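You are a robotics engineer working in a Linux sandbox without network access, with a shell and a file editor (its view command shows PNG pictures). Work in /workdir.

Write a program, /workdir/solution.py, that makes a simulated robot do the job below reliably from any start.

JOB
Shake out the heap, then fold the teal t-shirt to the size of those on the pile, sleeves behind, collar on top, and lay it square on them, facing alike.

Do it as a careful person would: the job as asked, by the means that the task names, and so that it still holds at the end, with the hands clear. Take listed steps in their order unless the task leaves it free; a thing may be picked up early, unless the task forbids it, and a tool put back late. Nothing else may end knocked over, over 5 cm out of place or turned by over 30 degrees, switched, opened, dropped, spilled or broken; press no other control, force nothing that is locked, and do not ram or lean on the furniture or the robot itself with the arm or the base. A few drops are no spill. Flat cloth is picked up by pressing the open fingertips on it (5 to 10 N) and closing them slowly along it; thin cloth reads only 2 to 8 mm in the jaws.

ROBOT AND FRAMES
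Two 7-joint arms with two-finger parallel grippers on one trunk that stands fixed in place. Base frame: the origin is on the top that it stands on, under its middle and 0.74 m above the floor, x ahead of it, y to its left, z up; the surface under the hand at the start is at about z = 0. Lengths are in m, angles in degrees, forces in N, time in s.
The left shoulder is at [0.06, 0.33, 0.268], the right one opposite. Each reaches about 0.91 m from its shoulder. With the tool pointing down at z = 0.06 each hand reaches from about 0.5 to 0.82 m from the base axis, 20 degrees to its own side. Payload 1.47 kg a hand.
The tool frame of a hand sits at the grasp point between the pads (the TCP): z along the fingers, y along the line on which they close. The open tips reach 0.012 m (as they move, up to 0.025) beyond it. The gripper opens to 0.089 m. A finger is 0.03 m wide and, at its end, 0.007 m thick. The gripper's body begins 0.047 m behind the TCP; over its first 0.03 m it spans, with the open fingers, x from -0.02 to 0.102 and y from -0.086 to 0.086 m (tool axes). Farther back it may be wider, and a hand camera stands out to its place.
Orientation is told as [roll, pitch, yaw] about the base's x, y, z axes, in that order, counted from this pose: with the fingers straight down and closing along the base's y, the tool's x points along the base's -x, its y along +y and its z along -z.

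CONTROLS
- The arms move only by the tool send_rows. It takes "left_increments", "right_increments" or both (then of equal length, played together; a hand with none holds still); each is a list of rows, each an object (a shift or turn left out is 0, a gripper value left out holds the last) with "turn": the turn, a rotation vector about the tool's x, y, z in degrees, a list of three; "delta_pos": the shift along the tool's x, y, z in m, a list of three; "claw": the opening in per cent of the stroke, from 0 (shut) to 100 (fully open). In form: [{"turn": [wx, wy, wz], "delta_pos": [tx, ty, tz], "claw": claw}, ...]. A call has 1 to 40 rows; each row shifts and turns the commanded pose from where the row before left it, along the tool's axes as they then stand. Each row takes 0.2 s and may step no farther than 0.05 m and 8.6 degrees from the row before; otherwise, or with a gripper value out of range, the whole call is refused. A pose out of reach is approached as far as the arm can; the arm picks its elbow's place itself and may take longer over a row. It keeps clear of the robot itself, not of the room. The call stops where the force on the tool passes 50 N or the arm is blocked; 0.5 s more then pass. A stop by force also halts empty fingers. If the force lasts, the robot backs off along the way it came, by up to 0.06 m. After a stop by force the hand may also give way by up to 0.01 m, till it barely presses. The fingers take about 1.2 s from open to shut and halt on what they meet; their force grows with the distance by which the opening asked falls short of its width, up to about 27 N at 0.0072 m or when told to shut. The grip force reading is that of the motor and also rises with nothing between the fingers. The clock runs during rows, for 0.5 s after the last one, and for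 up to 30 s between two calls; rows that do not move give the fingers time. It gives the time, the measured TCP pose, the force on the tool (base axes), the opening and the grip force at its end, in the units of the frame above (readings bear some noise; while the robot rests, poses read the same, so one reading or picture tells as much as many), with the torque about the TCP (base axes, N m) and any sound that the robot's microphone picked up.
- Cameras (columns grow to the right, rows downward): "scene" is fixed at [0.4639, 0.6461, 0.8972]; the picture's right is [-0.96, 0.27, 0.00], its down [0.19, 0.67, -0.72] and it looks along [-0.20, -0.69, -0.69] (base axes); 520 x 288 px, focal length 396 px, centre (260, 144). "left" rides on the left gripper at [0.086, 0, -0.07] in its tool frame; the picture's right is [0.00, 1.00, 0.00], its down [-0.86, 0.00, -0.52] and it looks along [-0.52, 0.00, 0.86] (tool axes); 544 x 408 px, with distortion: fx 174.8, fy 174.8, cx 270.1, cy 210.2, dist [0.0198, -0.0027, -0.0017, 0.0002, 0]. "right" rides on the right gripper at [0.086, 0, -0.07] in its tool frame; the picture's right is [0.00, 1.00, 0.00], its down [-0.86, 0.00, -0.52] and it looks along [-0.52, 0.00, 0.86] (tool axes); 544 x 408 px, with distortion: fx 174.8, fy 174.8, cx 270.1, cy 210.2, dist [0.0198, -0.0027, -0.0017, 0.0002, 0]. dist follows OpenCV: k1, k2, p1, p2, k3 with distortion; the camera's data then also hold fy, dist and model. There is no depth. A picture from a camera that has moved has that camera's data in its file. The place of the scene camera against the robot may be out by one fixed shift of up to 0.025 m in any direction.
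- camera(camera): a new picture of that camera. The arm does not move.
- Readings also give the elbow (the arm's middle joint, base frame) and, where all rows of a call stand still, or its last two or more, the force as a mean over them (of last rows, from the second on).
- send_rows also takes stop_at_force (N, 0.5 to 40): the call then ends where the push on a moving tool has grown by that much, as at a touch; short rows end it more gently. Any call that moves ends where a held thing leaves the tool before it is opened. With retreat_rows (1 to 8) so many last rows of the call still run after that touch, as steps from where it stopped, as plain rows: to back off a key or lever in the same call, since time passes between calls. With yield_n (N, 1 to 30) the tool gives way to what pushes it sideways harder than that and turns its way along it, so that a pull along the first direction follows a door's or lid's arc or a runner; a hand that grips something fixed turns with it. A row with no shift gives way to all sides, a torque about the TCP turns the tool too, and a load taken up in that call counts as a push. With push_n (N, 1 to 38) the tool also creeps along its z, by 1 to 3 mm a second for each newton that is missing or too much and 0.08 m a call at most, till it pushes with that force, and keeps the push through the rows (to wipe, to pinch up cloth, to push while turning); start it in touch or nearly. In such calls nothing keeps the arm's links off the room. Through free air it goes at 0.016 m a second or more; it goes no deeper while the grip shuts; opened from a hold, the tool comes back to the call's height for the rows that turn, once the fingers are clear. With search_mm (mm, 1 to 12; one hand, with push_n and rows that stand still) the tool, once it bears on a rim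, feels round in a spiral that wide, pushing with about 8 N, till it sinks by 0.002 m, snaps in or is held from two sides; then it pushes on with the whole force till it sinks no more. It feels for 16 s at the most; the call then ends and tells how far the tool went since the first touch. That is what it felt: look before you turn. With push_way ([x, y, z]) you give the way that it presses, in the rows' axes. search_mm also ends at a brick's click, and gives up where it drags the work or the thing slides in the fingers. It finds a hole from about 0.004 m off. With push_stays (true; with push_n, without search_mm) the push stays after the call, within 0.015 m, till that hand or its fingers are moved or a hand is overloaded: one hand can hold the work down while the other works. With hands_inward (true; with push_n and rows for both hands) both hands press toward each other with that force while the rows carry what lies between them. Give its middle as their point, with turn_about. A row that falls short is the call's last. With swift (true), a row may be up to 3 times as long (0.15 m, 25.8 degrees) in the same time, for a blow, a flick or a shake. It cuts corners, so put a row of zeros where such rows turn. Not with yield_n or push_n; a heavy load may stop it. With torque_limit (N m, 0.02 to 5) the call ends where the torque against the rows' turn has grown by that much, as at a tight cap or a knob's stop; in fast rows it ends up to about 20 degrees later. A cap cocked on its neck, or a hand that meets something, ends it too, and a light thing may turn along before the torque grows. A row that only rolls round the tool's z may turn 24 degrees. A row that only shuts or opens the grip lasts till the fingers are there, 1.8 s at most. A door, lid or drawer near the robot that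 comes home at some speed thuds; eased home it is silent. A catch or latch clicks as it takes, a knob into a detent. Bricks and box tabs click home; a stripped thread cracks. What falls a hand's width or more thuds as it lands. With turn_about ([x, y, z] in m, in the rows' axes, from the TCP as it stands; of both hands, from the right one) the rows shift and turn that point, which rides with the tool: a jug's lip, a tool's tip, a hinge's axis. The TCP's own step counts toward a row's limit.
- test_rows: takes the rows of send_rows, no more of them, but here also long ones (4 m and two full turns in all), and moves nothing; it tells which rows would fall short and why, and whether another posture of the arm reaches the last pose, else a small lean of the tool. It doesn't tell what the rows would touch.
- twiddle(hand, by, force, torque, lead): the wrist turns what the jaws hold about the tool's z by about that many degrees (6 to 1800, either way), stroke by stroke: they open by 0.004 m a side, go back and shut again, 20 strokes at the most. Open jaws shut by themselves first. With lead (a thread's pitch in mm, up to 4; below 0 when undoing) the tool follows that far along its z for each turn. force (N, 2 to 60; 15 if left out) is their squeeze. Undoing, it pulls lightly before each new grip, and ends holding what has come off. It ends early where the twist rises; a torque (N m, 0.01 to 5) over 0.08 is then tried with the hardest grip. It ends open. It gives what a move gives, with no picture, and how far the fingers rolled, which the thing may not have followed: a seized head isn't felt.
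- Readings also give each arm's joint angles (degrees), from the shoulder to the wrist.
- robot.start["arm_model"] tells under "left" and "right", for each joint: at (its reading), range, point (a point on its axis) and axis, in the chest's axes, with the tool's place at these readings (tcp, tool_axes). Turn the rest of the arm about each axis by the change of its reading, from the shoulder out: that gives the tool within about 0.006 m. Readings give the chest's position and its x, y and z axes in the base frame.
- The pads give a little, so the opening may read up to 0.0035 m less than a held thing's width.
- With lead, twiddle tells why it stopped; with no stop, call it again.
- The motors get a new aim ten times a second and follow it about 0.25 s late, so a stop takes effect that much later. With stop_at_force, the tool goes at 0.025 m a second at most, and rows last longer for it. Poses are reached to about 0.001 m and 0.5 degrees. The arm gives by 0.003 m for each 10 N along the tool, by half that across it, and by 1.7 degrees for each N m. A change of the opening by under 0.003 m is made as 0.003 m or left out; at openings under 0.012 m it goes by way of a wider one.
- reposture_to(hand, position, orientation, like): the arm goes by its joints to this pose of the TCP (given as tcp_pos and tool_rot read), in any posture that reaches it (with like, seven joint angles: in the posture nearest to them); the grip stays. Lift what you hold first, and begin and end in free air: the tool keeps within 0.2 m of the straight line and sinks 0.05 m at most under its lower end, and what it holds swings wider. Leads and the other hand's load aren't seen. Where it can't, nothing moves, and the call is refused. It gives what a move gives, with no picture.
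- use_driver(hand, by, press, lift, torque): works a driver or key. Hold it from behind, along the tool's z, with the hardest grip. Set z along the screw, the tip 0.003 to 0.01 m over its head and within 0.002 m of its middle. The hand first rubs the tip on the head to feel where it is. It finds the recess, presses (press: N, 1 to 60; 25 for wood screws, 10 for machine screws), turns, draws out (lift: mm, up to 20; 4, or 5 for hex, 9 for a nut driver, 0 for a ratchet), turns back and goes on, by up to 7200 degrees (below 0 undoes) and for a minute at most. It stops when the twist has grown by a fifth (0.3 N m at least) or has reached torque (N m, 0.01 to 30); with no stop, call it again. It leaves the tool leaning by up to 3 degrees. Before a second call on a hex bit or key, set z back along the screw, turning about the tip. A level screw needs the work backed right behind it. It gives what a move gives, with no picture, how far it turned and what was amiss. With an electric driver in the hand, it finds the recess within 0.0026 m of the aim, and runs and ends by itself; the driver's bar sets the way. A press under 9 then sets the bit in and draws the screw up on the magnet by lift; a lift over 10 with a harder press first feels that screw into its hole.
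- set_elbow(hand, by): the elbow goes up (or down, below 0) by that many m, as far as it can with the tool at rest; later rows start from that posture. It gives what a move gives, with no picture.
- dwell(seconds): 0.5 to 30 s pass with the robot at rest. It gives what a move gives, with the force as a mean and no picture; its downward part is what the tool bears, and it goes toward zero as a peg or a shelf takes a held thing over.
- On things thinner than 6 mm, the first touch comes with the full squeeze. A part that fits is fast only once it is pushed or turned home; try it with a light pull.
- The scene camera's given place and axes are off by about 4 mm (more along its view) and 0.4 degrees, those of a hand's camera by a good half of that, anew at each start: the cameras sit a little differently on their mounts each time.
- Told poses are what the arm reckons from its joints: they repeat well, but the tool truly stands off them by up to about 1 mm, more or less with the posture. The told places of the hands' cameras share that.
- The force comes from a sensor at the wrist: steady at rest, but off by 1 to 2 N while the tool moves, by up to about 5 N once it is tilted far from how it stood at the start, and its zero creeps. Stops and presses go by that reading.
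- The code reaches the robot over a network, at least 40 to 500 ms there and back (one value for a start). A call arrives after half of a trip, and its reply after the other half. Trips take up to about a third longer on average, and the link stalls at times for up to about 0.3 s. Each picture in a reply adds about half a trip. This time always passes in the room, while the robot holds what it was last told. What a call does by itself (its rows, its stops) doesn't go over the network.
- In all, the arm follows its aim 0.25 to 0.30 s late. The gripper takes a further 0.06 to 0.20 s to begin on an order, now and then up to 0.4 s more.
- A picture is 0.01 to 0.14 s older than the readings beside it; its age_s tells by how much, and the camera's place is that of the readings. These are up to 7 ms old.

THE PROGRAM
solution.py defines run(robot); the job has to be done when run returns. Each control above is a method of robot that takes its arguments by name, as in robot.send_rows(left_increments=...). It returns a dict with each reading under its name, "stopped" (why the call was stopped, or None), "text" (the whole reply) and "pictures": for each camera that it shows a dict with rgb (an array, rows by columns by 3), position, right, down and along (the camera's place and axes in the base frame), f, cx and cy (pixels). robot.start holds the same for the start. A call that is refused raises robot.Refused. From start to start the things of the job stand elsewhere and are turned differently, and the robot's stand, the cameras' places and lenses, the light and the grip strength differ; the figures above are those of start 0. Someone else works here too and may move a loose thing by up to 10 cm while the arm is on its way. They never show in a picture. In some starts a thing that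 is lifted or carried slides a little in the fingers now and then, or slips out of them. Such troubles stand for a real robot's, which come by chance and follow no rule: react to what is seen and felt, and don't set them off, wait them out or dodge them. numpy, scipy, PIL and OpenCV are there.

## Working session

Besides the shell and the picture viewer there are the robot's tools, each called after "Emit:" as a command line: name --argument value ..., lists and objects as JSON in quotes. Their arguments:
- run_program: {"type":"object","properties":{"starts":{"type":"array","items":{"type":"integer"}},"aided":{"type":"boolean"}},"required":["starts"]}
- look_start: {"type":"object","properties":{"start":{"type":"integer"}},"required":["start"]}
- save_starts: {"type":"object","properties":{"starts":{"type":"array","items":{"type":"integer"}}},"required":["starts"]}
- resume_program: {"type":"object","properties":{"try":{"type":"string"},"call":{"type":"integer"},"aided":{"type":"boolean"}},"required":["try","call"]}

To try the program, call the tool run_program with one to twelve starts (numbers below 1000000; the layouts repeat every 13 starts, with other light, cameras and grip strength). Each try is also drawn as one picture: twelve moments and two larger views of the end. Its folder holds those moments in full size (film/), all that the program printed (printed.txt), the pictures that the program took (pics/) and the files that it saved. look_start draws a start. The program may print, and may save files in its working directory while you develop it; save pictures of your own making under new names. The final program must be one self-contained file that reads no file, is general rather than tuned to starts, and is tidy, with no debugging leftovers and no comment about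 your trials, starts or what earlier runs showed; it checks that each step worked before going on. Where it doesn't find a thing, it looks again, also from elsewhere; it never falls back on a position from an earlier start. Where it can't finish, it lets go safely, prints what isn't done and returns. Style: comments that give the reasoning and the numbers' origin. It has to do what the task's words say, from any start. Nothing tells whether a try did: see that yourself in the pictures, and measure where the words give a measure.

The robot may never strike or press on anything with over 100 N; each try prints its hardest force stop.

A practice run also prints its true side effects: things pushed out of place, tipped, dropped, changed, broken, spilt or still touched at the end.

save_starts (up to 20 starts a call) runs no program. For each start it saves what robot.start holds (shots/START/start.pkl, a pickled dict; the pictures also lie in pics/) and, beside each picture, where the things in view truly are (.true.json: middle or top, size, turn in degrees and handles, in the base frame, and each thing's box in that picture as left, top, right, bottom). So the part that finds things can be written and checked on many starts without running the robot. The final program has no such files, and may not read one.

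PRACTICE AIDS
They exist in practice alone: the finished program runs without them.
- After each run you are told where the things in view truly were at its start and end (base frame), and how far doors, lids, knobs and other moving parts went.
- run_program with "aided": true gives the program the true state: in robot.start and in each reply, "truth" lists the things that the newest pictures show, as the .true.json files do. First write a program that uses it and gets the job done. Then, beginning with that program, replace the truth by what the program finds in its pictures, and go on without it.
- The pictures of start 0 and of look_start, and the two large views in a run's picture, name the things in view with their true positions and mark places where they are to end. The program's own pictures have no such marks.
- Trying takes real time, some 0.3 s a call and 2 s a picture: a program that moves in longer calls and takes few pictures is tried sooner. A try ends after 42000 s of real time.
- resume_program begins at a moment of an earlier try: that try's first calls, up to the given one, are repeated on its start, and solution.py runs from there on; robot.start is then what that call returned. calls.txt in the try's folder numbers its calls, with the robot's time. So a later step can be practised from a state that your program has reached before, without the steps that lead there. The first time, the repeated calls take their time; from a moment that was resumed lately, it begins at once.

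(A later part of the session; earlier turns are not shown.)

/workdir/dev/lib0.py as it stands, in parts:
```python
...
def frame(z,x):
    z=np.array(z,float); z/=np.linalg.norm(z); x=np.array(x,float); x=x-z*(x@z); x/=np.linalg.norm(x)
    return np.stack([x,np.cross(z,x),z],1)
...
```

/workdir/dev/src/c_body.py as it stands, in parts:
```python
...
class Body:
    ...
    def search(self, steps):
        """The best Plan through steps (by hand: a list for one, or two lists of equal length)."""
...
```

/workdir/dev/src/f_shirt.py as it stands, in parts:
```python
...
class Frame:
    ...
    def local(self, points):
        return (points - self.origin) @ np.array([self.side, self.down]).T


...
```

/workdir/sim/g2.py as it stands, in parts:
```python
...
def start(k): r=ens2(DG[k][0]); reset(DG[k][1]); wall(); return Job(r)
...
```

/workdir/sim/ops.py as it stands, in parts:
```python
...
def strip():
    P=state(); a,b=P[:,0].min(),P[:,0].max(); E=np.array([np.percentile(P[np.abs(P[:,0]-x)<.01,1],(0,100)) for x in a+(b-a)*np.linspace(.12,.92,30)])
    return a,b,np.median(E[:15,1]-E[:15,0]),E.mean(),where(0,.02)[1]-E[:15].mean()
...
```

```bash
cd /workdir/dev && cat src/g_*.py; cat endt.py; cat var1.py; grep -n "V = \|^V\b" -A6 src/*.py harness_src.py 2>/dev/null | head -30; ls
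```

```text
# ---------------------------------------------------------------- the pile

def rectangle(points):
    """Middle, direction of the longer side, width and length of the least rectangle round points."""
    middle, (a, b), angle = cv2.minAreaRect(points.astype(np.float32))
    return np.array(middle), direction(angle + 90 * (b > a)), min(a, b) + CELL, max(a, b) + CELL


def print_place(room, shots, near):
    """Where the print is that two pictures show within 0.13 m of near, and how high."""
    spots = []
    for shot in shots:
        view = TopView(room, [shot], 0.06)
        within = ndimage.binary_fill_holes(view.teal > 0.33) & (np.linalg.norm(view.xy - near, axis=2) < 0.13)
        spot = within & ndimage.binary_erosion(view.warm > 0.55)
        if spot.sum() * CELL ** 2 < 3e-4:
            raise Failure("the print of the top shirt on the pile was not seen")
        spots.append(above(view.xy[spot].mean(0), 0.06))
    return crossing([picture["position"] for picture, _ in shots], spots)


class Pile:
    """The folded shirts on their board. The frame starts in the middle of the collar's end."""

    def __init__(self, room, shots):
        """From two pictures, the first taken from straight above, where no side of it shows."""
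        view, mask = self.patch(room, shots[0], 0.04)
        self.print = print_place(room, shots, view.xy[mask].mean(0))
        self.top = self.print[2]
        # The top shirt is widest about half its thickness below its top.
        view, mask = self.patch(room, shots[0], self.top - 0.012)
        self.middle, along, self.width, self.length = rectangle(view.xy[mask])
        whole = view.seen[ndimage.binary_dilation(mask, iterations=2) & ~mask].mean() > 0.93
        if not (whole and 0.015 < self.top < 0.15 and mask.sum() * CELL ** 2 > 0.85 * self.width * self.length):
            note("bad pile", view=view, whole=whole, top=self.top, w=self.width, l=self.length, a=mask.sum() * CELL ** 2)
            raise Failure("the pile was not seen whole")
        # The print lies on the chest, beyond the middle as seen from the collar.
        down = along * np.sign((self.print[:2] - self.middle) @ along)
        self.frame = Frame(self.middle - down * self.length / 2, down)

    @staticmethod
    def patch(room, shot, height):
        view = TopView(room, [shot], height)
        on_wood = [mask for mask, wood in view.cloth_parts() if wood > 0.2]
        if not on_wood:
            raise Failure("the pile was not found")
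        return view, on_wood[0]

    def outside(self, points):
        """How far points lie outside it, seen from above."""
        beyond = np.abs(self.frame.local(points[..., :2]) - [0, self.length / 2]) - [self.width / 2, self.length / 2]
        return np.linalg.norm(np.maximum(beyond, 0), axis=-1)

    def distance(self, points):
        return np.hypot(self.outside(points), np.maximum(points[..., 2] - self.top, 0))

    def corners(self):
        return self.frame.at(np.array([-1, 1, 1, -1]) * self.width / 2, np.array([0, 0, 1, 1]) * self.length)


class Packet:
    """The folded shirt as it lies on the pile, from two pictures as for the pile itself.

    It has the pile's colour, so only its print, its collar and the cloth that reaches over the
    pile's edges can be told apart. That is enough, as its size was measured before."""

    def __init__(self, room, shots):
        pile = room.pile
        kite = print_place(room, shots, pile.middle)
        self.thickness = kite[2] - pile.top
        self.shift = pile.frame.local(kite[:2]) - [0, OUTLINE.PRINT]
        view = self.view = TopView(room, shots[:1], pile.top + 0.018)
        self.collar = collar_place(view, pile.frame)
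        teal = ndimage.binary_opening(view.teal > 0.4, iterations=2) & (pile.outside(view.xy) < 0.1)
        local = pile.frame.local(view.xy[teal]) - [0, pile.length / 2]
        # Beyond the edges at -x and at the collar, then at +x and at the fold.
        self.overhang = np.array([-local.min(0), local.max(0)]) - [pile.width / 2, pile.length / 2]
"""endt.py NNN : truth of the end views in the pile's frame"""
import sys,glob,pickle,numpy as np,re
P=pickle.load(open('/workdir/dev/piles.pkl','rb'))
for f in sorted(glob.glob('/workdir/runs/%s*/v*_end.pkl'%sys.argv[1])):
    d=pickle.load(open(f,'rb')); t=d['truth']; n=int(re.search(r'start(\d+)',f)[1]); c,yaw=P[n%13]; a=np.radians(yaw+90); dn=-np.array([np.cos(a),np.sin(a)]); sd=np.array([-dn[1],dn[0]])
    L=lambda p:(np.round((np.array(p)[...,:2]-c[:2])@np.c_[sd,dn]*1000)).astype(int).tolist()
    le=[l.split('leans=')[1].replace(' ','').strip() for l in open(f.rsplit('/',1)[0]+'/log.txt') if 'leans=' in l]
    print(n,'top',round((t['top_z']-.05)*1000),'open',t['lies_open'],'cor',sorted(L(t['corners']),key=lambda p:(p[1]>0,p[0])),'hem',L(t['own_corners'][:2]),'neck',L(t['neck']),le[0])
COMMON=dict(photos=True,limit=7200,again=True)
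VARIANTS={}
src/h_worker.py:7:V = dict(press=5, nudge=3, pull=0.015, again=False, two=True, fold=0.003, taper=0.006, narrower=0.011, pitch=45, patience=900, drag=0.005, rise=0.016, endz=0.025)
src/h_worker.py-8-
src/h_worker.py-9-
src/h_worker.py-10-def note(*args, **more):
src/h_worker.py-11-    pass
src/h_worker.py-12-
src/h_worker.py-13-
all.sh
big.py
build.sh
common.py
crop.py
dbg.py
diag.pkl
e1.py
e2.py
e3.py
e4.py
e5.py
e6.py
e7.py
ed.py
endt.py
fake.py
fake2.py
flap.py
flap2.py
harness.py
hem.py
hem2.py
hem3.py
hem4.py
lib0.py
m.png
m0.png
m1.png
m2.png
m_left.png
m_right.png
m_scene.png
mkh.py
mont.py
mt.py
o0.png
o1.png
o1.py
odd.py
old
ph.py
piles.pkl
pin.py
rnd.out
rnd.py
rooms.pkl
seq.py
sm.py
src
st.py
start9.py
t1.py
t10.py
t11.py
t12.py
t13.py
t14.py
t15.py
t16.py
t17.py
t18.py
t19.py
t2.py
t20.py
t21.py
t22.py
t23.py
t24.py
t25.py
t26.py
t27.py
t28.py
t3.py
t30.py
t31.py
t4.py
t5.py
t6.py
t7.py
t8.py
t9.py
tf.py
tf2.py
tr.py
var1.py
vcat.py
viz.py
vs.py
why.py
```

```bash
cd /workdir/dev && cat src/h_*.py; for s in 50 51 53 54 55 56 58 59 60; do echo "== $s"; grep -h -E " (measure|packet|gathered|ridge|no stroke|FAILED|MISSED) " ../runs/017*start$s*/log.txt | cut -c1-190; done
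```

```text
# ---------------------------------------------------------------- looking, taking and letting go

SIDES = {"left": -1, "right": 1}           # which way each hand lies along the table
ANY_TWIST = (0, -30, 30, -60, 60, 90)
V = dict(press=5, nudge=3, pull=0.015, again=False, two=True, fold=0.003, taper=0.006, narrower=0.011, pitch=45, patience=900, drag=0.005, rise=0.016, endz=0.025)


def note(*args, **more):
    pass


class Worker:
    """What all steps of the job are made of."""

    def __init__(self, robot):
        self.room = find_room([robot.start["pictures"][h] for h in HANDS])
        self.body = Body(robot, self.room)
        self.eyes = Eyes(self.body)
        self.misses = 0

    def spot(self, depth, run, z):
        return above(self.room.place(depth, run), z)

    def area(self, depths, runs):
        return np.array([self.room.place(d, r) for d in np.linspace(*depths, 5) for r in np.linspace(*runs, 7)])

    def middle_run(self):
        """Where the shirt is worked on: between the arms, as far as the pile allows."""
        between = np.mean([self.room.run(arm.base) for arm in self.body.arms.values()])
        return np.clip(min(between, self.room.run(self.room.pile.corners()).min() - 0.25), 0.33, 0.47)

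    def hands_for(self, place):
        """The hands, the nearer one first."""
        return sorted(HANDS, key=lambda hand: np.linalg.norm(place - self.body.arms[hand].base))

    def look(self, areas, roam=0.09):
        """Pictures of an area for each hand, from at most roam beside its middle."""
        steps = {h: [self.eyes.viewpoints(h, points, roam)] for h, points in areas.items()}
        self.body.begin(self.body.plan(steps, "a look"))
        return [self.eyes.shot(h) for h in areas]

    def halves(self, attempt):
        """The table's halves, to be looked at from another place at each attempt."""
        depths = [(0.1, 0.55), (0.02, 0.35), (0.25, 0.6)][attempt]
        return {"left": self.area(depths, (0.1, 0.55)), "right": self.area(depths, (0.62, 1.08))}

    def find_shirt(self, depths=(0.02, 0.45), roam=0.09, height=0.004):
        """The shirt as it lies beside the pile, or None. Where it is not seen whole, the free hands
        look from elsewhere."""
        middle = self.middle_run()
        areas = {h: self.area(depths, (middle - side * 0.09, middle + side * 0.28)) for h, side in SIDES.items()}
        for attempt in range(3):
            shots = self.look({h: a for h, a in areas.items() if h not in self.body.holding}, roam)
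            view = TopView(self.room, shots, height)
            parts = [mask for mask, wood in view.cloth_parts(self.room.pile.outside(view.xy) < 0.012) if wood < 0.2]
            areas, roam = self.halves(attempt), 0.09
            if parts:
                cloth = Cloth(view, parts[0])
                around = ndimage.binary_dilation(cloth.mask, iterations=3) & ~cloth.mask
                note("view", view=view, cloth=cloth, seen=view.seen[around].mean())
                if view.seen[around].mean() > (0.6 if self.body.holding else 0.97) or attempt == 2:
                    return cloth
                some = cloth.points[::len(cloth.points) // 30]
                areas = {h: some + 0.08 * (1 + attempt) * side * -self.room.left for h, side in SIDES.items()}
        return None

    def find_pile(self):
        """Measures the pile from above, searching the table for it where need be."""
        corners = self.room.pile.corners() if self.room.pile else None
        for attempt in range(3):
            if corners is None:
                view = TopView(self.room, self.look(self.halves(attempt)), 0.04)
                on_wood = [mask for mask, wood in view.cloth_parts() if wood > 0.2]
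                if not on_wood:
                    continue
                corners = cv2.boxPoints(cv2.minAreaRect(view.xy[on_wood[0]].astype(np.float32)))
            try:
                self.room.pile = Pile(self.room, self.look_down_on(corners, 1.3))
                note("pile", pile=self.room.pile)
                return self.room.pile
            except Failure as failure:
                note("no pile", why=failure)
                corners = None
        raise Failure("the pile was not found")

    def look_down_on(self, corners, scale):
        """Pictures of a rectangle enlarged by scale: from straight above, and from a little aside."""
        body, middle = self.body, corners.mean(0)
        rim = np.vstack(np.linspace(corners, np.roll(corners, 1, 0), 4)) - middle
        points = middle + np.vstack([rim * size for size in np.linspace(1.1, scale, 3)])
        hand, plan = self.first_with_room(((h, {h: [self.eyes.viewpoints(h, points, roam)]})
                                           for roam in (0.025, 0.05) for h in self.hands_for(middle)), "a look at the pile")
        body.begin(plan)
        shots = [self.eyes.shot(hand)]
        plan = body.plan({hand: [self.eyes.sidestep(hand, middle + np.vstack([0.3 * rim, 0.7 * rim]))]}, "a second look")
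        body.begin(plan)
        body.go(plan.legs, rest=1)
        return shots + [self.eyes.shot(hand)]

    def inset(self):
        """How far within an edge to pinch: half the opening and a little, more after a miss."""
        return 0.021 + 0.004 * (self.misses % 3)

    def sweep(self, plan, pinches, opening, force):
        """Goes to the pinches with which plan begins, presses the fingertips on the cloth with force,
        and moves them slowly along it to opening."""
        body = self.body
        body.begin(plan)
        if any(p.opening > 0.06 for p in pinches.values()):
            body.grip({h: p.opening for h, p in pinches.items()})
        body.go(plan.legs[:1], {h: p.opening for h, p in pinches.items()})
        rows = max(7, int(max(abs(p.opening - opening) for p in pinches.values()) / 0.004) - 2)
        # Some rows pass till the fingers bear on the cloth, more on a thick packet. Rows that stand
        # still would each wait for the fingers, so the hand rubs to and fro by a millimetre.
        done = np.concatenate([np.zeros(6 if opening else 3), np.linspace(0, 1, rows), np.ones(2)])
        rub = 0.0006 * (-1) ** np.arange(len(done))
        # The hand makes up for the fingers' swing, a row later as they follow later.
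        late = np.concatenate([[0], done[:-1]])
        paths = {}
        for hand, pinch in pinches.items():
            closing = pose_axes(body.aim[hand])[:2, 1]
            inward = -closing * np.sign(closing @ pinch.out)
            paths[hand] = np.tile(body.aim[hand], (len(done), 1))
            paths[hand][:, :2] += np.outer(late * pinch.reach, inward) + np.outer(rub, across(inward))
            paths[hand][:, 2] += 0.85 * (shortening(pinch.opening) - shortening(pinch.opening + late * (opening - pinch.opening)))
            body.taken_at[hand] = body.aim[hand]
        body.send(paths, {h: p.opening + done * (opening - p.opening) for h, p in pinches.items()}, push_n=force)

    def take(self, plan, pinches):
        """Makes the pinches with which plan begins."""
        self.sweep(plan, pinches, 0, 8)
        self.body.holding |= set(pinches)
        if any(self.body.gap(h) > 0.012 for h in pinches):
            self.body.grip({h: 0 for h in pinches})
        self.check_hold(Missed)
        self.misses = 0

    def check_hold(self, failure=Failure):
        # Empty jaws read 0, and a single sheet pinched double 1.6 mm.
        for hand in self.body.holding:
            if self.body.gap(hand) < 0.0006:
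                raise failure(f"the {hand} hand holds no cloth")

    def carry(self, legs, **options):
        self.body.go(legs, **options)
        self.check_hold()

    def shake(self, leg):
        """Plays each of a leg's waypoints as one swift row."""
        stopped = self.body.send({h: np.vstack([way, way[-1]]) for h, way in leg.items()}, swift=True)
        if stopped:
            raise Failure(stopped)
        self.check_hold()

    def release(self, hands=HANDS, depth=0.03):
        """Opens the hands that hold, and draws them back out of the cloth and up."""
        body, steps = self.body, {}
        for hand in sorted(body.holding & set(hands)):
            back = body.aim[hand][:3] - depth * pose_axes(body.aim[hand])[:, 2]
            ends = np.array([above(shift, z) for shift in leans(0.03, 0.06) for z in (CLEAR, CLEAR + 0.06)])
            steps[hand] = [Step([[back, above(back[:2] + end[:2], max(back[2], end[2]))] for end in ends],
                                20 * (np.linalg.norm(ends[:, :2], axis=1) - ends[:, 2]))]
        if steps:
            # Fingers that opened wide at once would shove the cloth.
            body.grip({h: min(READY, body.gap(h) + 0.018) for h in steps})
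            body.holding -= set(steps)
            body.move(body.search(steps).legs)
            body.grip({h: READY for h in steps})

    def let_go(self):
        """Lowers whatever is held onto the free part of the table, and opens the hands."""
        body = self.body
        self.release([h for h in HANDS if body.gap(h) < 0.0006])
        raised = [h for h in HANDS if h in body.holding and body.aim[h][2] > 0.12]
        for depth in (0.18, 0.28) if raised else ():
            plan = body.search({h: [through([self.spot(depth, np.clip(self.room.run(body.aim[h]), 0.2, 0.58), 0.08)],
                                            0, range(-120, 121, 60), LOW_LEANS, 0.1)] for h in raised})
            if plan.margin >= body.LEAST_MARGIN:
                with suppress(Failure):
                    body.begin(plan)
                    body.go(plan.legs)
                    break
        self.release()

    def first_with_room(self, options, what, enough=0.008, least=Body.LEAST_MARGIN):
        """The first of options (pairs of a label and steps) that leaves enough room, or else the
        cheapest; gives its label and plan."""
        found = []
        for label, steps in options:
            plan = self.body.search(steps)
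            note("plan", what=what, margin=plan.margin, cost=plan.cost)
            if plan.margin >= enough:
                return label, plan
            if plan.margin >= least:
                found.append((label, plan))
        if not found:
            raise Failure(f"the arms have no room for {what}")
        return min(found, key=lambda f: f[1].cost)
== 50
    FAILED why=the shirt stays tangled
    measure width=0.174 length=0.440 uneven=0.004 collar=[0.002 0.008]
    plan what=raising a ridge margin=-0.005 cost=124.026 cpu 26
    plan what=raising a ridge margin=-0.005 cost=124.051 cpu 26
    plan what=raising a ridge margin=0.006 cost=14.302 cpu 26
    plan what=raising a ridge margin=0.006 cost=16.172 cpu 26
    plan what=raising a ridge margin=0.021 cost=6.127 cpu 26
    ridge gaps=[8.0] tilts=[0] -> v18_ridge
    gathered gap=8.400 -> v19_gathered
    packet thickness=0.038 shift=[-0.008 -0.001] collar=[-0.022  0.018] overhang=[ 0.009  0.002 -0.011  0.005]
    packet thickness=0.042 shift=[-0.009 -0.014] collar=[-0.018  0.004] overhang=[ 0.017  0.005 -0.013 -0.001]
    packet thickness=0.039 shift=[-0.006 -0.018] collar=[-0.012 -0.004] overhang=[ 0.013  0.006 -0.012 -0.006]
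    packet thickness=0.040 shift=[ 0.    -0.018] collar=[-0.004 -0.004] overhang=[ 0.013  0.007 -0.007 -0.005]
== 51
    measure width=0.175 length=0.436 uneven=0.008 collar=[0.006 0.006]
    plan what=raising a ridge margin=-0.005 cost=121.332 cpu 19
    plan what=raising a ridge margin=-0.005 cost=122.799 cpu 19
    plan what=raising a ridge margin=0.006 cost=14.056 cpu 19
    plan what=raising a ridge margin=0.006 cost=15.282 cpu 19
    plan what=raising a ridge margin=0.030 cost=4.034 cpu 19
    ridge gaps=[6.4] tilts=[0] -> v15_ridge
    gathered gap=5.300 -> v16_gathered
    packet thickness=0.034 shift=[-0.004 -0.004] collar=[-0.016  0.014] overhang=[-0.005  0.017 -0.009  0.007]
    packet thickness=0.033 shift=[-0.003 -0.017] collar=[0.008 0.002] overhang=[0.009 0.008 0.001 0.003]
    packet thickness=0.032 shift=[-0.003 -0.011] collar=[0.008 0.008] overhang=[0.012 0.005 0.005 0.006]
    packet thickness=0.032 shift=[ 0.008 -0.013] collar=[0.018 0.008] overhang=[0.004 0.003 0.012 0.006]
== 53
    measure width=0.178 length=0.431 uneven=0.010 collar=[0.01  0.022]
    plan what=raising a ridge margin=-0.013 cost=128.121 cpu 27
    plan what=raising a ridge margin=-0.057 cost=180.997 cpu 27
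    plan what=raising a ridge margin=0.006 cost=12.944 cpu 27
    plan what=raising a ridge margin=-0.056 cost=180.445 cpu 27
    plan what=raising a ridge margin=0.015 cost=1.889 cpu 27
    ridge gaps=[6.3] tilts=[0] -> v19_ridge
    gathered gap=8.100 -> v20_gathered
    FAILED why=the print of the top shirt on the pile was not seen
== 54
    measure width=0.168 length=0.430 uneven=0.005 collar=[0.004 0.012]
    plan what=raising a ridge margin=-0.022 cost=138.778 cpu 15
    plan what=raising a ridge margin=-0.022 cost=137.749 cpu 15
    plan what=raising a ridge margin=-0.011 cost=129.703 cpu 15
    plan what=raising a ridge margin=-0.013 cost=134.035 cpu 15
    plan what=raising a ridge margin=0.019 cost=3.010 cpu 15
    ridge gaps=[4.8] tilts=[0] -> v10_ridge
    gathered gap=8.000 -> v11_gathered
    packet thickness=0.040 shift=[-0.009 -0.005] collar=[-0.026  0.018] overhang=[ 0.003 -0.003 -0.008  0.015]
    packet thickness=0.038 shift=[ 0.    -0.014] collar=[-0.002  0.012] overhang=[-0.003  0.001 -0.006  0.005]
    packet thickness=0.039 shift=[ 0.013 -0.017] collar=[0.018 0.01 ] overhang=[-0.014  0.002  0.006  0.004]
    packet thickness=0.040 shift=[ 0.008 -0.016] collar=[0.016 0.006] overhang=[-0.013  0.002  0.006  0.004]
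== 55
    measure width=0.182 length=0.433 uneven=0.004 collar=[0.002 0.022]
    plan what=raising a ridge margin=-0.007 cost=125.173 cpu 33
    plan what=raising a ridge margin=0.013 cost=16.057 cpu 33
    ridge gaps=[7.6, 8.4] tilts=[-36, -11] -> v23_ridge
    gathered gap=7.600 -> v24_gathered
    packet thickness=0.043 shift=[-0.011  0.001] collar=[-0.004  0.022] overhang=[-0.004 -0.002  0.003  0.005]
== 56
    measure width=0.176 length=0.431 uneven=0.005 collar=[0.004 0.004]
    plan what=raising a ridge margin=0.012 cost=13.878 cpu 21
    ridge gaps=[8.4, 8.0] tilts=[-13, -36] -> v16_ridge
    gathered gap=7.600 -> v17_gathered
    packet thickness=0.046 shift=[-0.007  0.05 ] collar=[-0.006  0.02 ] overhang=[ 0.005 -0.013 -0.017  0.064]
    packet thickness=0.041 shift=[0.004 0.054] collar=[0.012 0.016] overhang=[-0.004 -0.013 -0.005  0.062]
    packet thickness=0.039 shift=[0.014 0.056] collar=[0.03  0.036] overhang=[-0.004 -0.013  0.     0.063]
    packet thickness=0.041 shift=[0.009 0.055] collar=[-0.004  0.022] overhang=[-0.003 -0.013 -0.004  0.062]
== 58
    FAILED why=the arms have no room for spreading the shirt
    measure width=0.172 length=0.440 uneven=0.009 collar=[0.006 0.02 ]
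    plan what=raising a ridge margin=-0.005 cost=124.112 cpu 49
    plan what=raising a ridge margin=-0.019 cost=134.970 cpu 49
    plan what=raising a ridge margin=0.006 cost=15.989 cpu 49
    plan what=raising a ridge margin=-0.004 cost=121.060 cpu 49
    plan what=raising a ridge margin=0.022 cost=4.379 cpu 49
    ridge gaps=[6.3] tilts=[0] -> v22_ridge
    gathered gap=7.800 -> v23_gathered
    packet thickness=0.041 shift=[-0.015 -0.003] collar=[-0.012  0.016] overhang=[ 0.002  0.001 -0.006 -0.004]
    packet thickness=0.036 shift=[-0.006 -0.019] collar=[0.014 0.002] overhang=[ 0.001  0.006  0.01  -0.009]
    packet thickness=0.033 shift=[ 0.003 -0.024] collar=[ 0.028 -0.002] overhang=[ 0.002  0.009  0.013 -0.011]
== 59
    measure width=0.183 length=0.439 uneven=0.002 collar=[0.004 0.012]
    plan what=raising a ridge margin=0.000 cost=112.903 cpu 18
    plan what=raising a ridge margin=0.003 cost=22.989 cpu 18
    plan what=raising a ridge margin=0.010 cost=11.645 cpu 18
    ridge gaps=[8.4, 8.8] tilts=[36, 0] -> v14_ridge
    gathered gap=8.000 -> v15_gathered
    packet thickness=0.038 shift=[ 0.002 -0.002] collar=[0.002 0.016] overhang=[-0.007 -0.008 -0.001  0.013]
    packet thickness=0.035 shift=[ 0.004 -0.001] collar=[0.014 0.022] overhang=[-0.008 -0.004  0.004  0.012]
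    packet thickness=0.035 shift=[ 0.007 -0.001] collar=[0.02  0.022] overhang=[-0.008 -0.004  0.006  0.012]
    packet thickness=0.035 shift=[-0.003 -0.001] collar=[0.01  0.022] overhang=[-0.002 -0.004  0.001  0.012]
== 60
    measure width=0.174 length=0.426 uneven=0.005 collar=[0.    0.004]
    plan what=raising a ridge margin=0.011 cost=11.173 cpu 18
    ridge gaps=[9.2, 9.9] tilts=[24, 0] -> v14_ridge
    gathered gap=6.000 -> v15_gathered
    packet thickness=0.041 shift=[-0.01  -0.009] collar=[-0.024  0.012] overhang=[0.01  0.008 0.007 0.013]
    packet thickness=0.036 shift=[-0.018 -0.015] collar=[-0.034  0.01 ] overhang=[ 0.021  0.014 -0.004  0.008]
    packet thickness=0.033 shift=[-0.015 -0.016] collar=[-0.028  0.01 ] overhang=[ 0.018  0.014 -0.004  0.008]
    packet thickness=0.038 shift=[-0.009 -0.018] collar=[-0.022  0.008] overhang=[ 0.014  0.014 -0.002  0.006]
```

```bash
cd /workdir/dev && cat ph.py | head -40; ls ../runs/017*start56*/ | head -60 | tr '\n' ' '; cat big.py | head -40
```

```text
"""ph.py [-c cols] [-w width] cam(l,r,s) globs..."""
import sys,glob
from PIL import Image,ImageDraw
import numpy as np
a=sys.argv[1:]; cols=4; w=400
while a[0].startswith('-'):
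    if a[0]=='-c': cols=int(a[1])
    if a[0]=='-w': w=int(a[1])
    a=a[2:]
ims=[]
for g in a[1:]:
    cams=a[0]
    if ':' in g: g,cams=g.split(':')
    for f in sorted(glob.glob('/workdir/runs/'+g+'*.jpg'))[-1:]:
        I=Image.open(f)
        for c in cams:
            k='lrs'.index(c); i=I.crop((544*k,0,min(I.width,544*(k+1)) if k<2 else I.width,408 if k<2 else 300))
            i=Image.fromarray((255*(np.asarray(i)/255.)**.75).astype(np.uint8)).resize((w,int(i.height*w/i.width)),Image.LANCZOS)
            ImageDraw.Draw(i).text((3,3),f[14:-4].replace('_start','/'),fill=(255,255,0)); ims.append(i)
h=max(i.height for i in ims); W=Image.new('RGB',(w*min(cols,len(ims)),h*((len(ims)+cols-1)//cols)))
for k,i in enumerate(ims): W.paste(i,((k%cols)*w,(k//cols)*h))
W.save('/workdir/dev/m.png')
calls.txt film film.png log.txt pics printed.txt solution.py state.txt v01_view.pkl v01_view.png v02_view.pkl v02_view.png v03_view.pkl v03_view.png v04_view.pkl v04_view.png v05_view.pkl v05_view.png v06_still.jpg v07_view.pkl v07_view.png v08_view.pkl v08_view.png v09_still.jpg v10_view.pkl v10_view.png v11_view.pkl v11_view.png v12_still.jpg v13_view.pkl v13_view.png v14_raised.jpg v15_view.pkl v15_view.png v16_ridge.jpg v17_gathered.jpg v18_lifted.jpg v19_over_pile.jpg v20_on_pile.jpg v21_end.pkl v21_end.png v22_placed.jpg v23_stroked.jpg v24_stroked.jpg v25_stroked.jpg v26_end.pkl v26_end.png v27_placed.jpg v28_stroked.jpg v29_stroked.jpg v30_stroked.jpg v31_end.pkl v31_end.png v32_placed.jpg v33_end.pkl v33_end.png v34_placed.jpg v35_fetched.jpg v36_view.pkl v36_view.png import fake,pickle,sys,numpy as np,cv2
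from PIL import Image
G=fake.load()
def view(f,height=0.004):
    D=pickle.load(open(f,'rb')); room=G['Room'](D['corner'],D['angle']); return G['TopView'](room,D['shots'],height),D
if __name__=='__main__':
    a=sys.argv[1:]; cols=2; px=.0008; size=(.44,.58); z=.003
    while a[0].startswith('-'):
        if a[0]=='-c': cols=int(a[1])
        if a[0]=='-p': px=float(a[1])
        if a[0]=='-s': size=eval(a[1])
        if a[0]=='-z': z=float(a[1])
        a=a[2:]
    ims=[]
    for f in a:
        f=f.replace('/workdir/runs/','').replace('../runs/','').replace('.png','').replace('.pkl','')
        v,D=view('../runs/'+f+'.pkl',z); room=v.room
        parts=v.cloth_parts(); want=[m for m,w in parts if (w>0.2)==(z>0.03)] or [m for m,w in parts]
        xy=v.xy[want[0]] if want else v.xy[100:101,200]; cd,cr=[(q.min()+q.max())/2 for q in (room.depth(xy),room.run(xy))]
        d,r=np.meshgrid(cd+px*(np.arange(int(size[0]/px))-size[0]/px/2),cr+px*(np.arange(int(size[1]/px))-size[1]/px/2),indexing='ij'); P=np.dstack([room.place(d[...,None],r[...,None]),np.full(d.shape,z)])
        im=np.zeros(d.shape+(3,),np.uint8); best=np.zeros(d.shape)
        for p,h in D['shots']:
            rgb,seen=G['sample'](p,p['rgb'],P,h); ray=p['position']-P; s=seen*ray[...,2]/np.linalg.norm(ray,axis=2); im[s>best]=rgb[s>best]; best=np.maximum(best,s)
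        t=G['tealness'](im)>.4; gain=170/max(60,np.median(im[...,1][t])) if t.any() else 1.5
        im=np.clip(im*gain,0,255).astype(np.uint8)
        for x in np.arange(0,size[1],.05): cv2.line(im,(int(x/px),0),(int(x/px),6),(255,0,0))
        cv2.putText(im,f.replace('_start','/').replace('_view',''),(3,im.shape[0]-4),0,.4,(200,0,0),1)
        ims.append(im)
    while len(ims)%cols: ims.append(ims[0]*0)
    Image.fromarray(np.vstack([np.hstack(ims[i:i+cols]) for i in range(0,len(ims),cols)])).save('m.png')
```

```bash
cd /workdir/dev && python3 ph.py -c 4 -w 400 rs '017*start56/v18' '017*start56/v19' '017*start56/v20' '017*start56/v22' '017*start59/v16' '017*start59/v17' '017*start59/v18' '017*start59/v20'; grep -n "" ../runs/017*start56/calls.txt | sed -n '60,90p' | cut -c1-150
```

```text
60:60 127.1 s send_rows
61:61 129.2 s send_rows
62:62 131.8 s reposture_to
63:63 133.5 s reposture_to
64:64 133.7 s camera
65:65 133.9 s camera
66:66 138.6 s reposture_to
67:67 140.4 s reposture_to
68:68 141.4 s send_rows
69:69 144.5 s send_rows
70:70 147.6 s send_rows
71:71 149.8 s send_rows
72:72 151.1 s send_rows
73:73 152.8 s send_rows
74:74 154.3 s send_rows
75:75 154.4 s camera
76:76 154.7 s camera
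77:77 154.9 s camera
78:78 159.4 s send_rows
79:79 160.7 s send_rows
80:80 162.2 s send_rows
81:81 163.5 s send_rows
82:82 165.4 s reposture_to
83:83 166.8 s reposture_to
84:84 167.0 s camera
85:85 167.3 s camera
86:86 169.2 s reposture_to
87:87 171.2 s reposture_to
88:88 171.4 s camera
89:89 171.7 s camera
90:90 175.7 s reposture_to
```

View /workdir/dev/m.png

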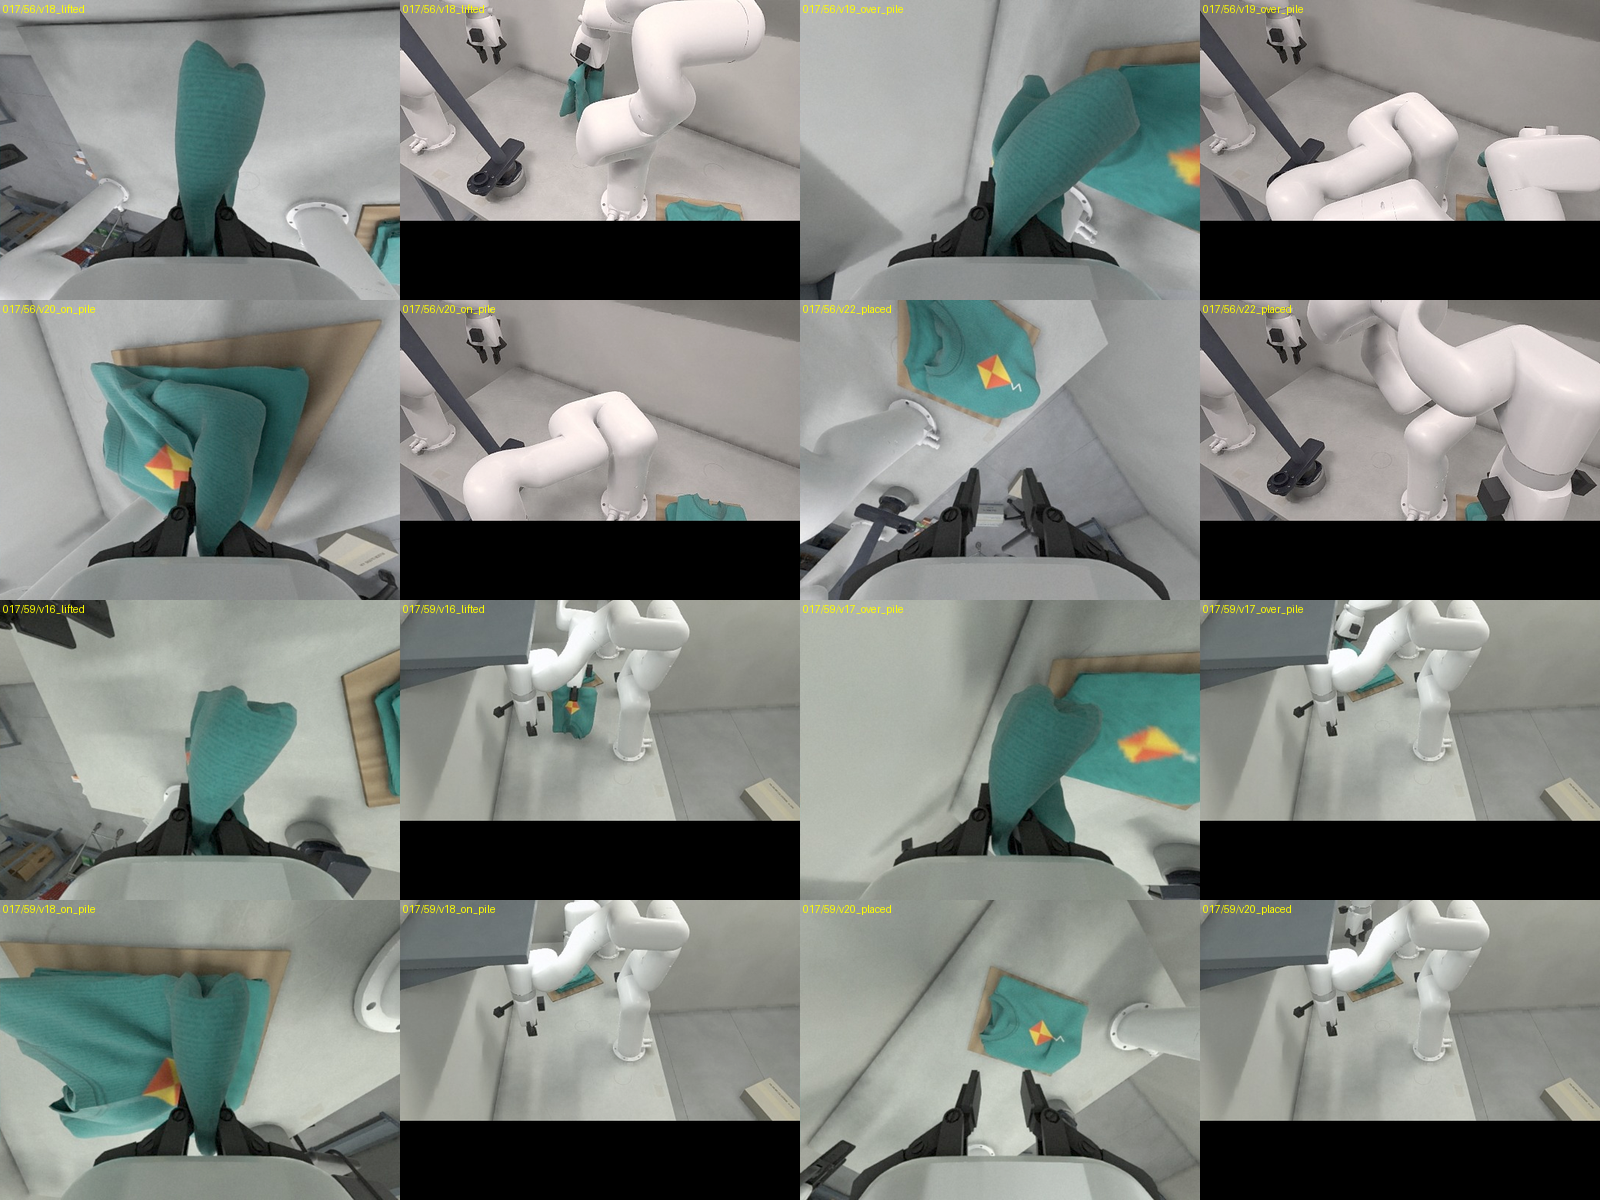

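```bash
cd /workdir/dev && ls ../runs/017*start56/pics | tr '\n' ' ' | cut -c1-1500; echo; sed -n '/on pile/,/packet/p' ../runs/017*start56/log.txt | cut -c1-260 | head -20; cat dbg.py | head -70
```

```text
000_left.json 000_left.png 000_right.json 000_right.png 000_scene.json 000_scene.png 006_left.json 006_left.png 007_right.json 007_right.png 009_right.json 009_right.png 012_right.json 012_right.png 016_left.json 016_left.png 017_right.json 017_right.png 030_right.json 030_right.png 046_right.json 046_right.png 062_right.json 062_right.png 083_left.json 083_left.png 084_right.json 084_right.png 097_left.json 097_left.png 098_right.json 098_right.png 099_scene.json 099_scene.png 107_left.json 107_left.png 108_right.json 108_right.png 111_left.json 111_left.png 112_right.json 112_right.png 124_left.json 124_left.png 125_right.json 125_right.png 126_scene.json 126_scene.png 134_left.json 134_left.png 135_right.json 135_right.png 138_left.json 138_left.png 139_right.json 139_right.png 151_left.json 151_left.png 152_right.json 152_right.png 153_scene.json 153_scene.png 163_left.json 163_left.png 164_right.json 164_right.png 171_left.json 171_left.png 172_right.json 172_right.png 173_scene.json 173_scene.png 180_left.json 180_left.png 181_right.json 181_right.png 184_right.json 184_right.png 186_right.json 186_right.png 195_left.json 195_left.png 196_right.json 196_right.png 197_scene.json 197_scene.png 207_left.json 207_left.png 208_right.json 208_right.png 209_scene.json 209_scene.png 211_left.json 211_left.png 212_right.json 212_right.png 213_scene.json 213_scene.png 216_left.json 216_left.png 217_right.json 217_right.png 218_scene.json 218_scene.png 220_left.json 220_left.png 2

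    on pile  | h (0.338 0.864 0.062) (0.330 0.916 0.055) (0.384 0.903 0.074) (0.376 0.972 0.064) n (0.322 0.921 0.064) open 0.21 top 0.122 -> v20_on_pile
[190] t=336.5 real=6051 | R (0.457 0.966 0.090) F[0.4, 0.2, 0.2] g24.8
[191] t=338.6 real=6100 | R (0.489 0.979 0.172) F[0.4, 0.2, -0.4] g24.8
[192] t=339.9 real=6122 | R (0.489 0.979 0.171) F[0.5, 0.3, -0.3] g39.9
    plan what=a look at the pile margin=0.030 cost=4.102 cpu 23
[193] t=341.8 real=6157 repost | R (0.481 0.996 0.283) F[0.2, 0.2, -0.1] g39.9
[194] t=343.1 real=6172 repost | R (0.456 0.887 0.344) F[-0.1, 0.3, 0.5] g39.9
[195] t=344.3 real=6175 repost | R (0.435 0.906 0.300) F[-0.1, 0.2, 0.3] g39.9
[197] t=346.0 real=6180 | R (0.535 0.919 0.300) F[0.3, 0.3, 0.0] g39.9
    end  | h (0.392 0.874 0.057) (0.375 0.936 0.057) (0.433 0.919 0.071) (0.425 0.986 0.063) n (0.367 0.940 0.051) open 0.24 top 0.092 -> v21_end
    collar dark=0.063
    packet thickness=0.046 shift=[-0.007  0.05 ] collar=[-0.006  0.02 ] overhang=[ 0.005 -0.013 -0.017  0.064]


# ======== development logging (not part of the final program)
import time as _time, pickle as _pickle
from PIL import Image as _Image
_T0=_time.time()
_LOG=[None]; _R=[None]
def print(*a):
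    if _LOG[0] is None: _LOG[0]=open('log.txt','w')
    _LOG[0].write(' '.join(str(x) for x in a)+'\n'); _LOG[0].flush()
class Logged:
    def __init__(s,robot):
        s.r=robot; s.start=robot.start; s.Refused=robot.Refused; s.n=0; s.truth=robot.start.get('truth'); s.clock=0; _R[0]=s; s.job=None
    def __getattr__(s,name):
        f=getattr(s.r,name)
        def call(**kw):
            if _time.time()-_T0>V.get('limit',1e9)+(900 if s.job and getattr(s.job,'to_hem',None) is not None else 0): raise SystemExit('time limit')
            try: r=f(**kw)
            except s.Refused as e: print('REFUSED',name,str(e)[:150]); raise
            s.n+=1
            if r.get('truth'): s.truth=r['truth']
            if name=='camera': return r
            s.clock=r.get('clock')
            line=f"[{s.n}] t={r.get('clock')} real={_time.time()-_T0:.0f}"+(' repost' if name=='reposture_to' else '')
            for h in HANDS:
                if h+'_increments' in kw or kw.get('hand')==h:
                    line+=f" | {h[0].upper()} {_tab(r[h+'_tcp_pos'])} F{r[h+'_wrist_force']} g{r[h+'_finger_gap']*1000:.1f}"
            if r.get('stopped'): line+=' STOP '+r['stopped'][:110]
            for k in r:
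                if 'joints allow' not in k and 'hardest' not in k and 'stops so' not in k and not k.startswith(('left_','right_','chest','stopped')) and k not in('text','pictures','clock','truth','arm_model'): line+=' ## %s: %s'%(k[:50],str(r[k])[:70])
            print(line)
            with open('state.txt','a') as fh: fh.write(repr({'n':s.n,'kw':kw,**{k:v for k,v in r.items() if k not in('text','pictures')}})+'\n')
            return r
        return call
    def shirt(s):
        for t in s.truth or []:
            if t['name']=='teal t-shirt': return t
def _tab(p):
    j=_R[0].job
    return '(%.3f %.3f %.3f)'%((j.room.depth(p),j.room.run(p),p[2]) if j else tuple(p))
_NV=[0]
def _fmt(v):
    if isinstance(v,(float,np.floating)): return '%.3f'%v
    if isinstance(v,Pile): return 'mid %s w%.3f l%.3f top%.3f yaw%.1f'%(v.middle.round(3),v.width,v.length,v.top,heading(-v.frame.down)-90)
    if isinstance(v,Frame): return _tab([*v.origin,0])+' %.1f'%wrap(heading(v.down)-_R[0].job.room.angle)
    if isinstance(v,Match): return _fmt(v.frame)+' side%d s%.2f '%(v.side,v.score)+' '.join('%.2f'%x for x in v.parts.values())
    if isinstance(v,Cloth): return 'A%.3f print%d'%(v.area,v.print is not None)
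    if isinstance(v,dict) and ('collar',1) in v: return ' '.join('%s %.2f %.2f'%(k[:4],v[k,-1],v[k,1]) for k in('collar','shoulder','sleeve','side','hem'))
    return str(v)
def note(tag,view=None,photos=False,**more):
    robot=_R[0]; t=robot.shirt()
    line='    '+tag+' '+' '.join(f'{k}={_fmt(v)}' for k,v in more.items())
    if tag=='plan': line+=' cpu %.0f'%_time.process_time()
    if t and (not more or view): line+=' | h '+' '.join(_tab(c) for c in t['own_corners'])+' n '+_tab(t['neck'])+f" open {t['lies_open']} top {t['top_z']}"
    if view is not None or (photos and V.get('photos')):
        _NV[0]+=1; name=f"v{_NV[0]:02d}_{tag.replace(' ','_')}"; line+=' -> '+name
    print(line)
    if view is not None:
        im=view.rgb.copy(); pt=lambda m:tuple(int(round(x)) for x in view.cell(np.asarray(m)[:2])[::-1])
        if t:
            for k,c in enumerate(t['own_corners']+[t['neck']]): cv2.putText(im,'hhssn'[k],np.add(pt(c),(-3,3)),0,0.35,(255,255,0),1)
        _Image.fromarray(im).save(name+'.png')
        _pickle.dump({'shots':view.shots,'corner':view.room.corner,'angle':view.room.angle,'truth':t,'all':robot.truth},open(name+'.pkl','wb'))
    elif photos and V.get('photos'):
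        ims=[robot.camera(camera=c)['pictures'][c]['rgb'] for c in ('left','right','scene')]
        _Image.fromarray(np.hstack([np.pad(i,[(0,408-min(408,i.shape[0])),(0,0),(0,0)])[:408] for i in ims])).save(name+'.jpg',quality=92)
```

```bash
cd /workdir/dev
cat > pk.py <<'E'
"""pk.py [-c cols] [-p px] files : packets in the pile's frame (collar up)"""
import fake,pickle,sys,re,numpy as np,cv2
from PIL import Image
G=fake.load(); P=pickle.load(open('/workdir/dev/piles.pkl','rb'))
def pile(n):
    c,yaw=P[n%13]; a=np.radians(yaw+90); dn=-np.array([np.cos(a),np.sin(a)])
    p=G['Pile'].__new__(G['Pile']); p.middle=np.array(c[:2]); p.width,p.length,p.top=.189,.229,.05; p.frame=G['Frame'](p.middle-dn*p.length/2,dn); return p
def load(f):
    D=pickle.load(open(f,'rb')); room=G['Room'](D['corner'],D['angle']); room.pile=pile(int(re.search(r'start(\d+)',f)[1])); return room,D
def draw(room,shots,px=.0008,z=.075,k=0):
    y,x=np.meshgrid(np.arange(-.035,.275,px),np.arange(-.135,.135,px),indexing='ij'); fr=room.pile.frame
    Pp=np.dstack([fr.origin+x[...,None]*fr.side+y[...,None]*fr.down,np.full(x.shape,z)]); p,h=shots[k]
    im,seen=G['sample'](p,p['rgb'],Pp,h); t=G['tealness'](im)>.4; im=np.clip(im*170./max(60,np.median(im[...,1][t])),0,255).astype(np.uint8).copy()
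    c=lambda x,y:(int((x+.135)/px),int((y+.035)/px))
    for sx in(-1,1):
        for yy,sy in((0,1),(.229,-1)):
            cv2.line(im,c(sx*.0945,yy),c(sx*.08,yy),(255,0,0)); cv2.line(im,c(sx*.0945,yy),c(sx*.0945,yy+sy*.015),(255,0,0))
    return im,c
def sheet(ims,cols):
    while len(ims)%cols: ims.append(ims[0]*0)
    Image.fromarray(np.vstack([np.hstack(ims[i:i+cols]) for i in range(0,len(ims),cols)])).save('/workdir/dev/m.png')
def label(im,f,more=''): cv2.putText(im,re.sub(r'.*runs/0?|_start|_end.pkl',' ',f).strip()+' '+more,(3,im.shape[0]-4),0,.4,(200,0,0),1)
if __name__=='__main__':
    a=sys.argv[1:]; cols=4; px=.0008
    while a[0].startswith('-'):
        if a[0]=='-c': cols=int(a[1])
        if a[0]=='-p': px=float(a[1])
        a=a[2:]
    ims=[]
    for f in a:
        room,D=load(f); im,c=draw(room,D['shots'],px); label(im,f)
        if D['truth']:
            for q in D['truth']['corners']: cv2.circle(im,c(*room.pile.frame.local(np.array(q[:2]))),3,(255,255,0),-1)
        ims.append(im)
    sheet(ims,cols)
E
python3 pk.py -c 5 $(for s in 50 51 54 58 59; do ls ../runs/017*start$s/v*_end.pkl | head -1; done) $(for s in 50 51 54 58 59 60 53 55 56; do ls ../runs/017*start$s/v*_end.pkl | tail -1; done)
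```

```text
(no output)
```

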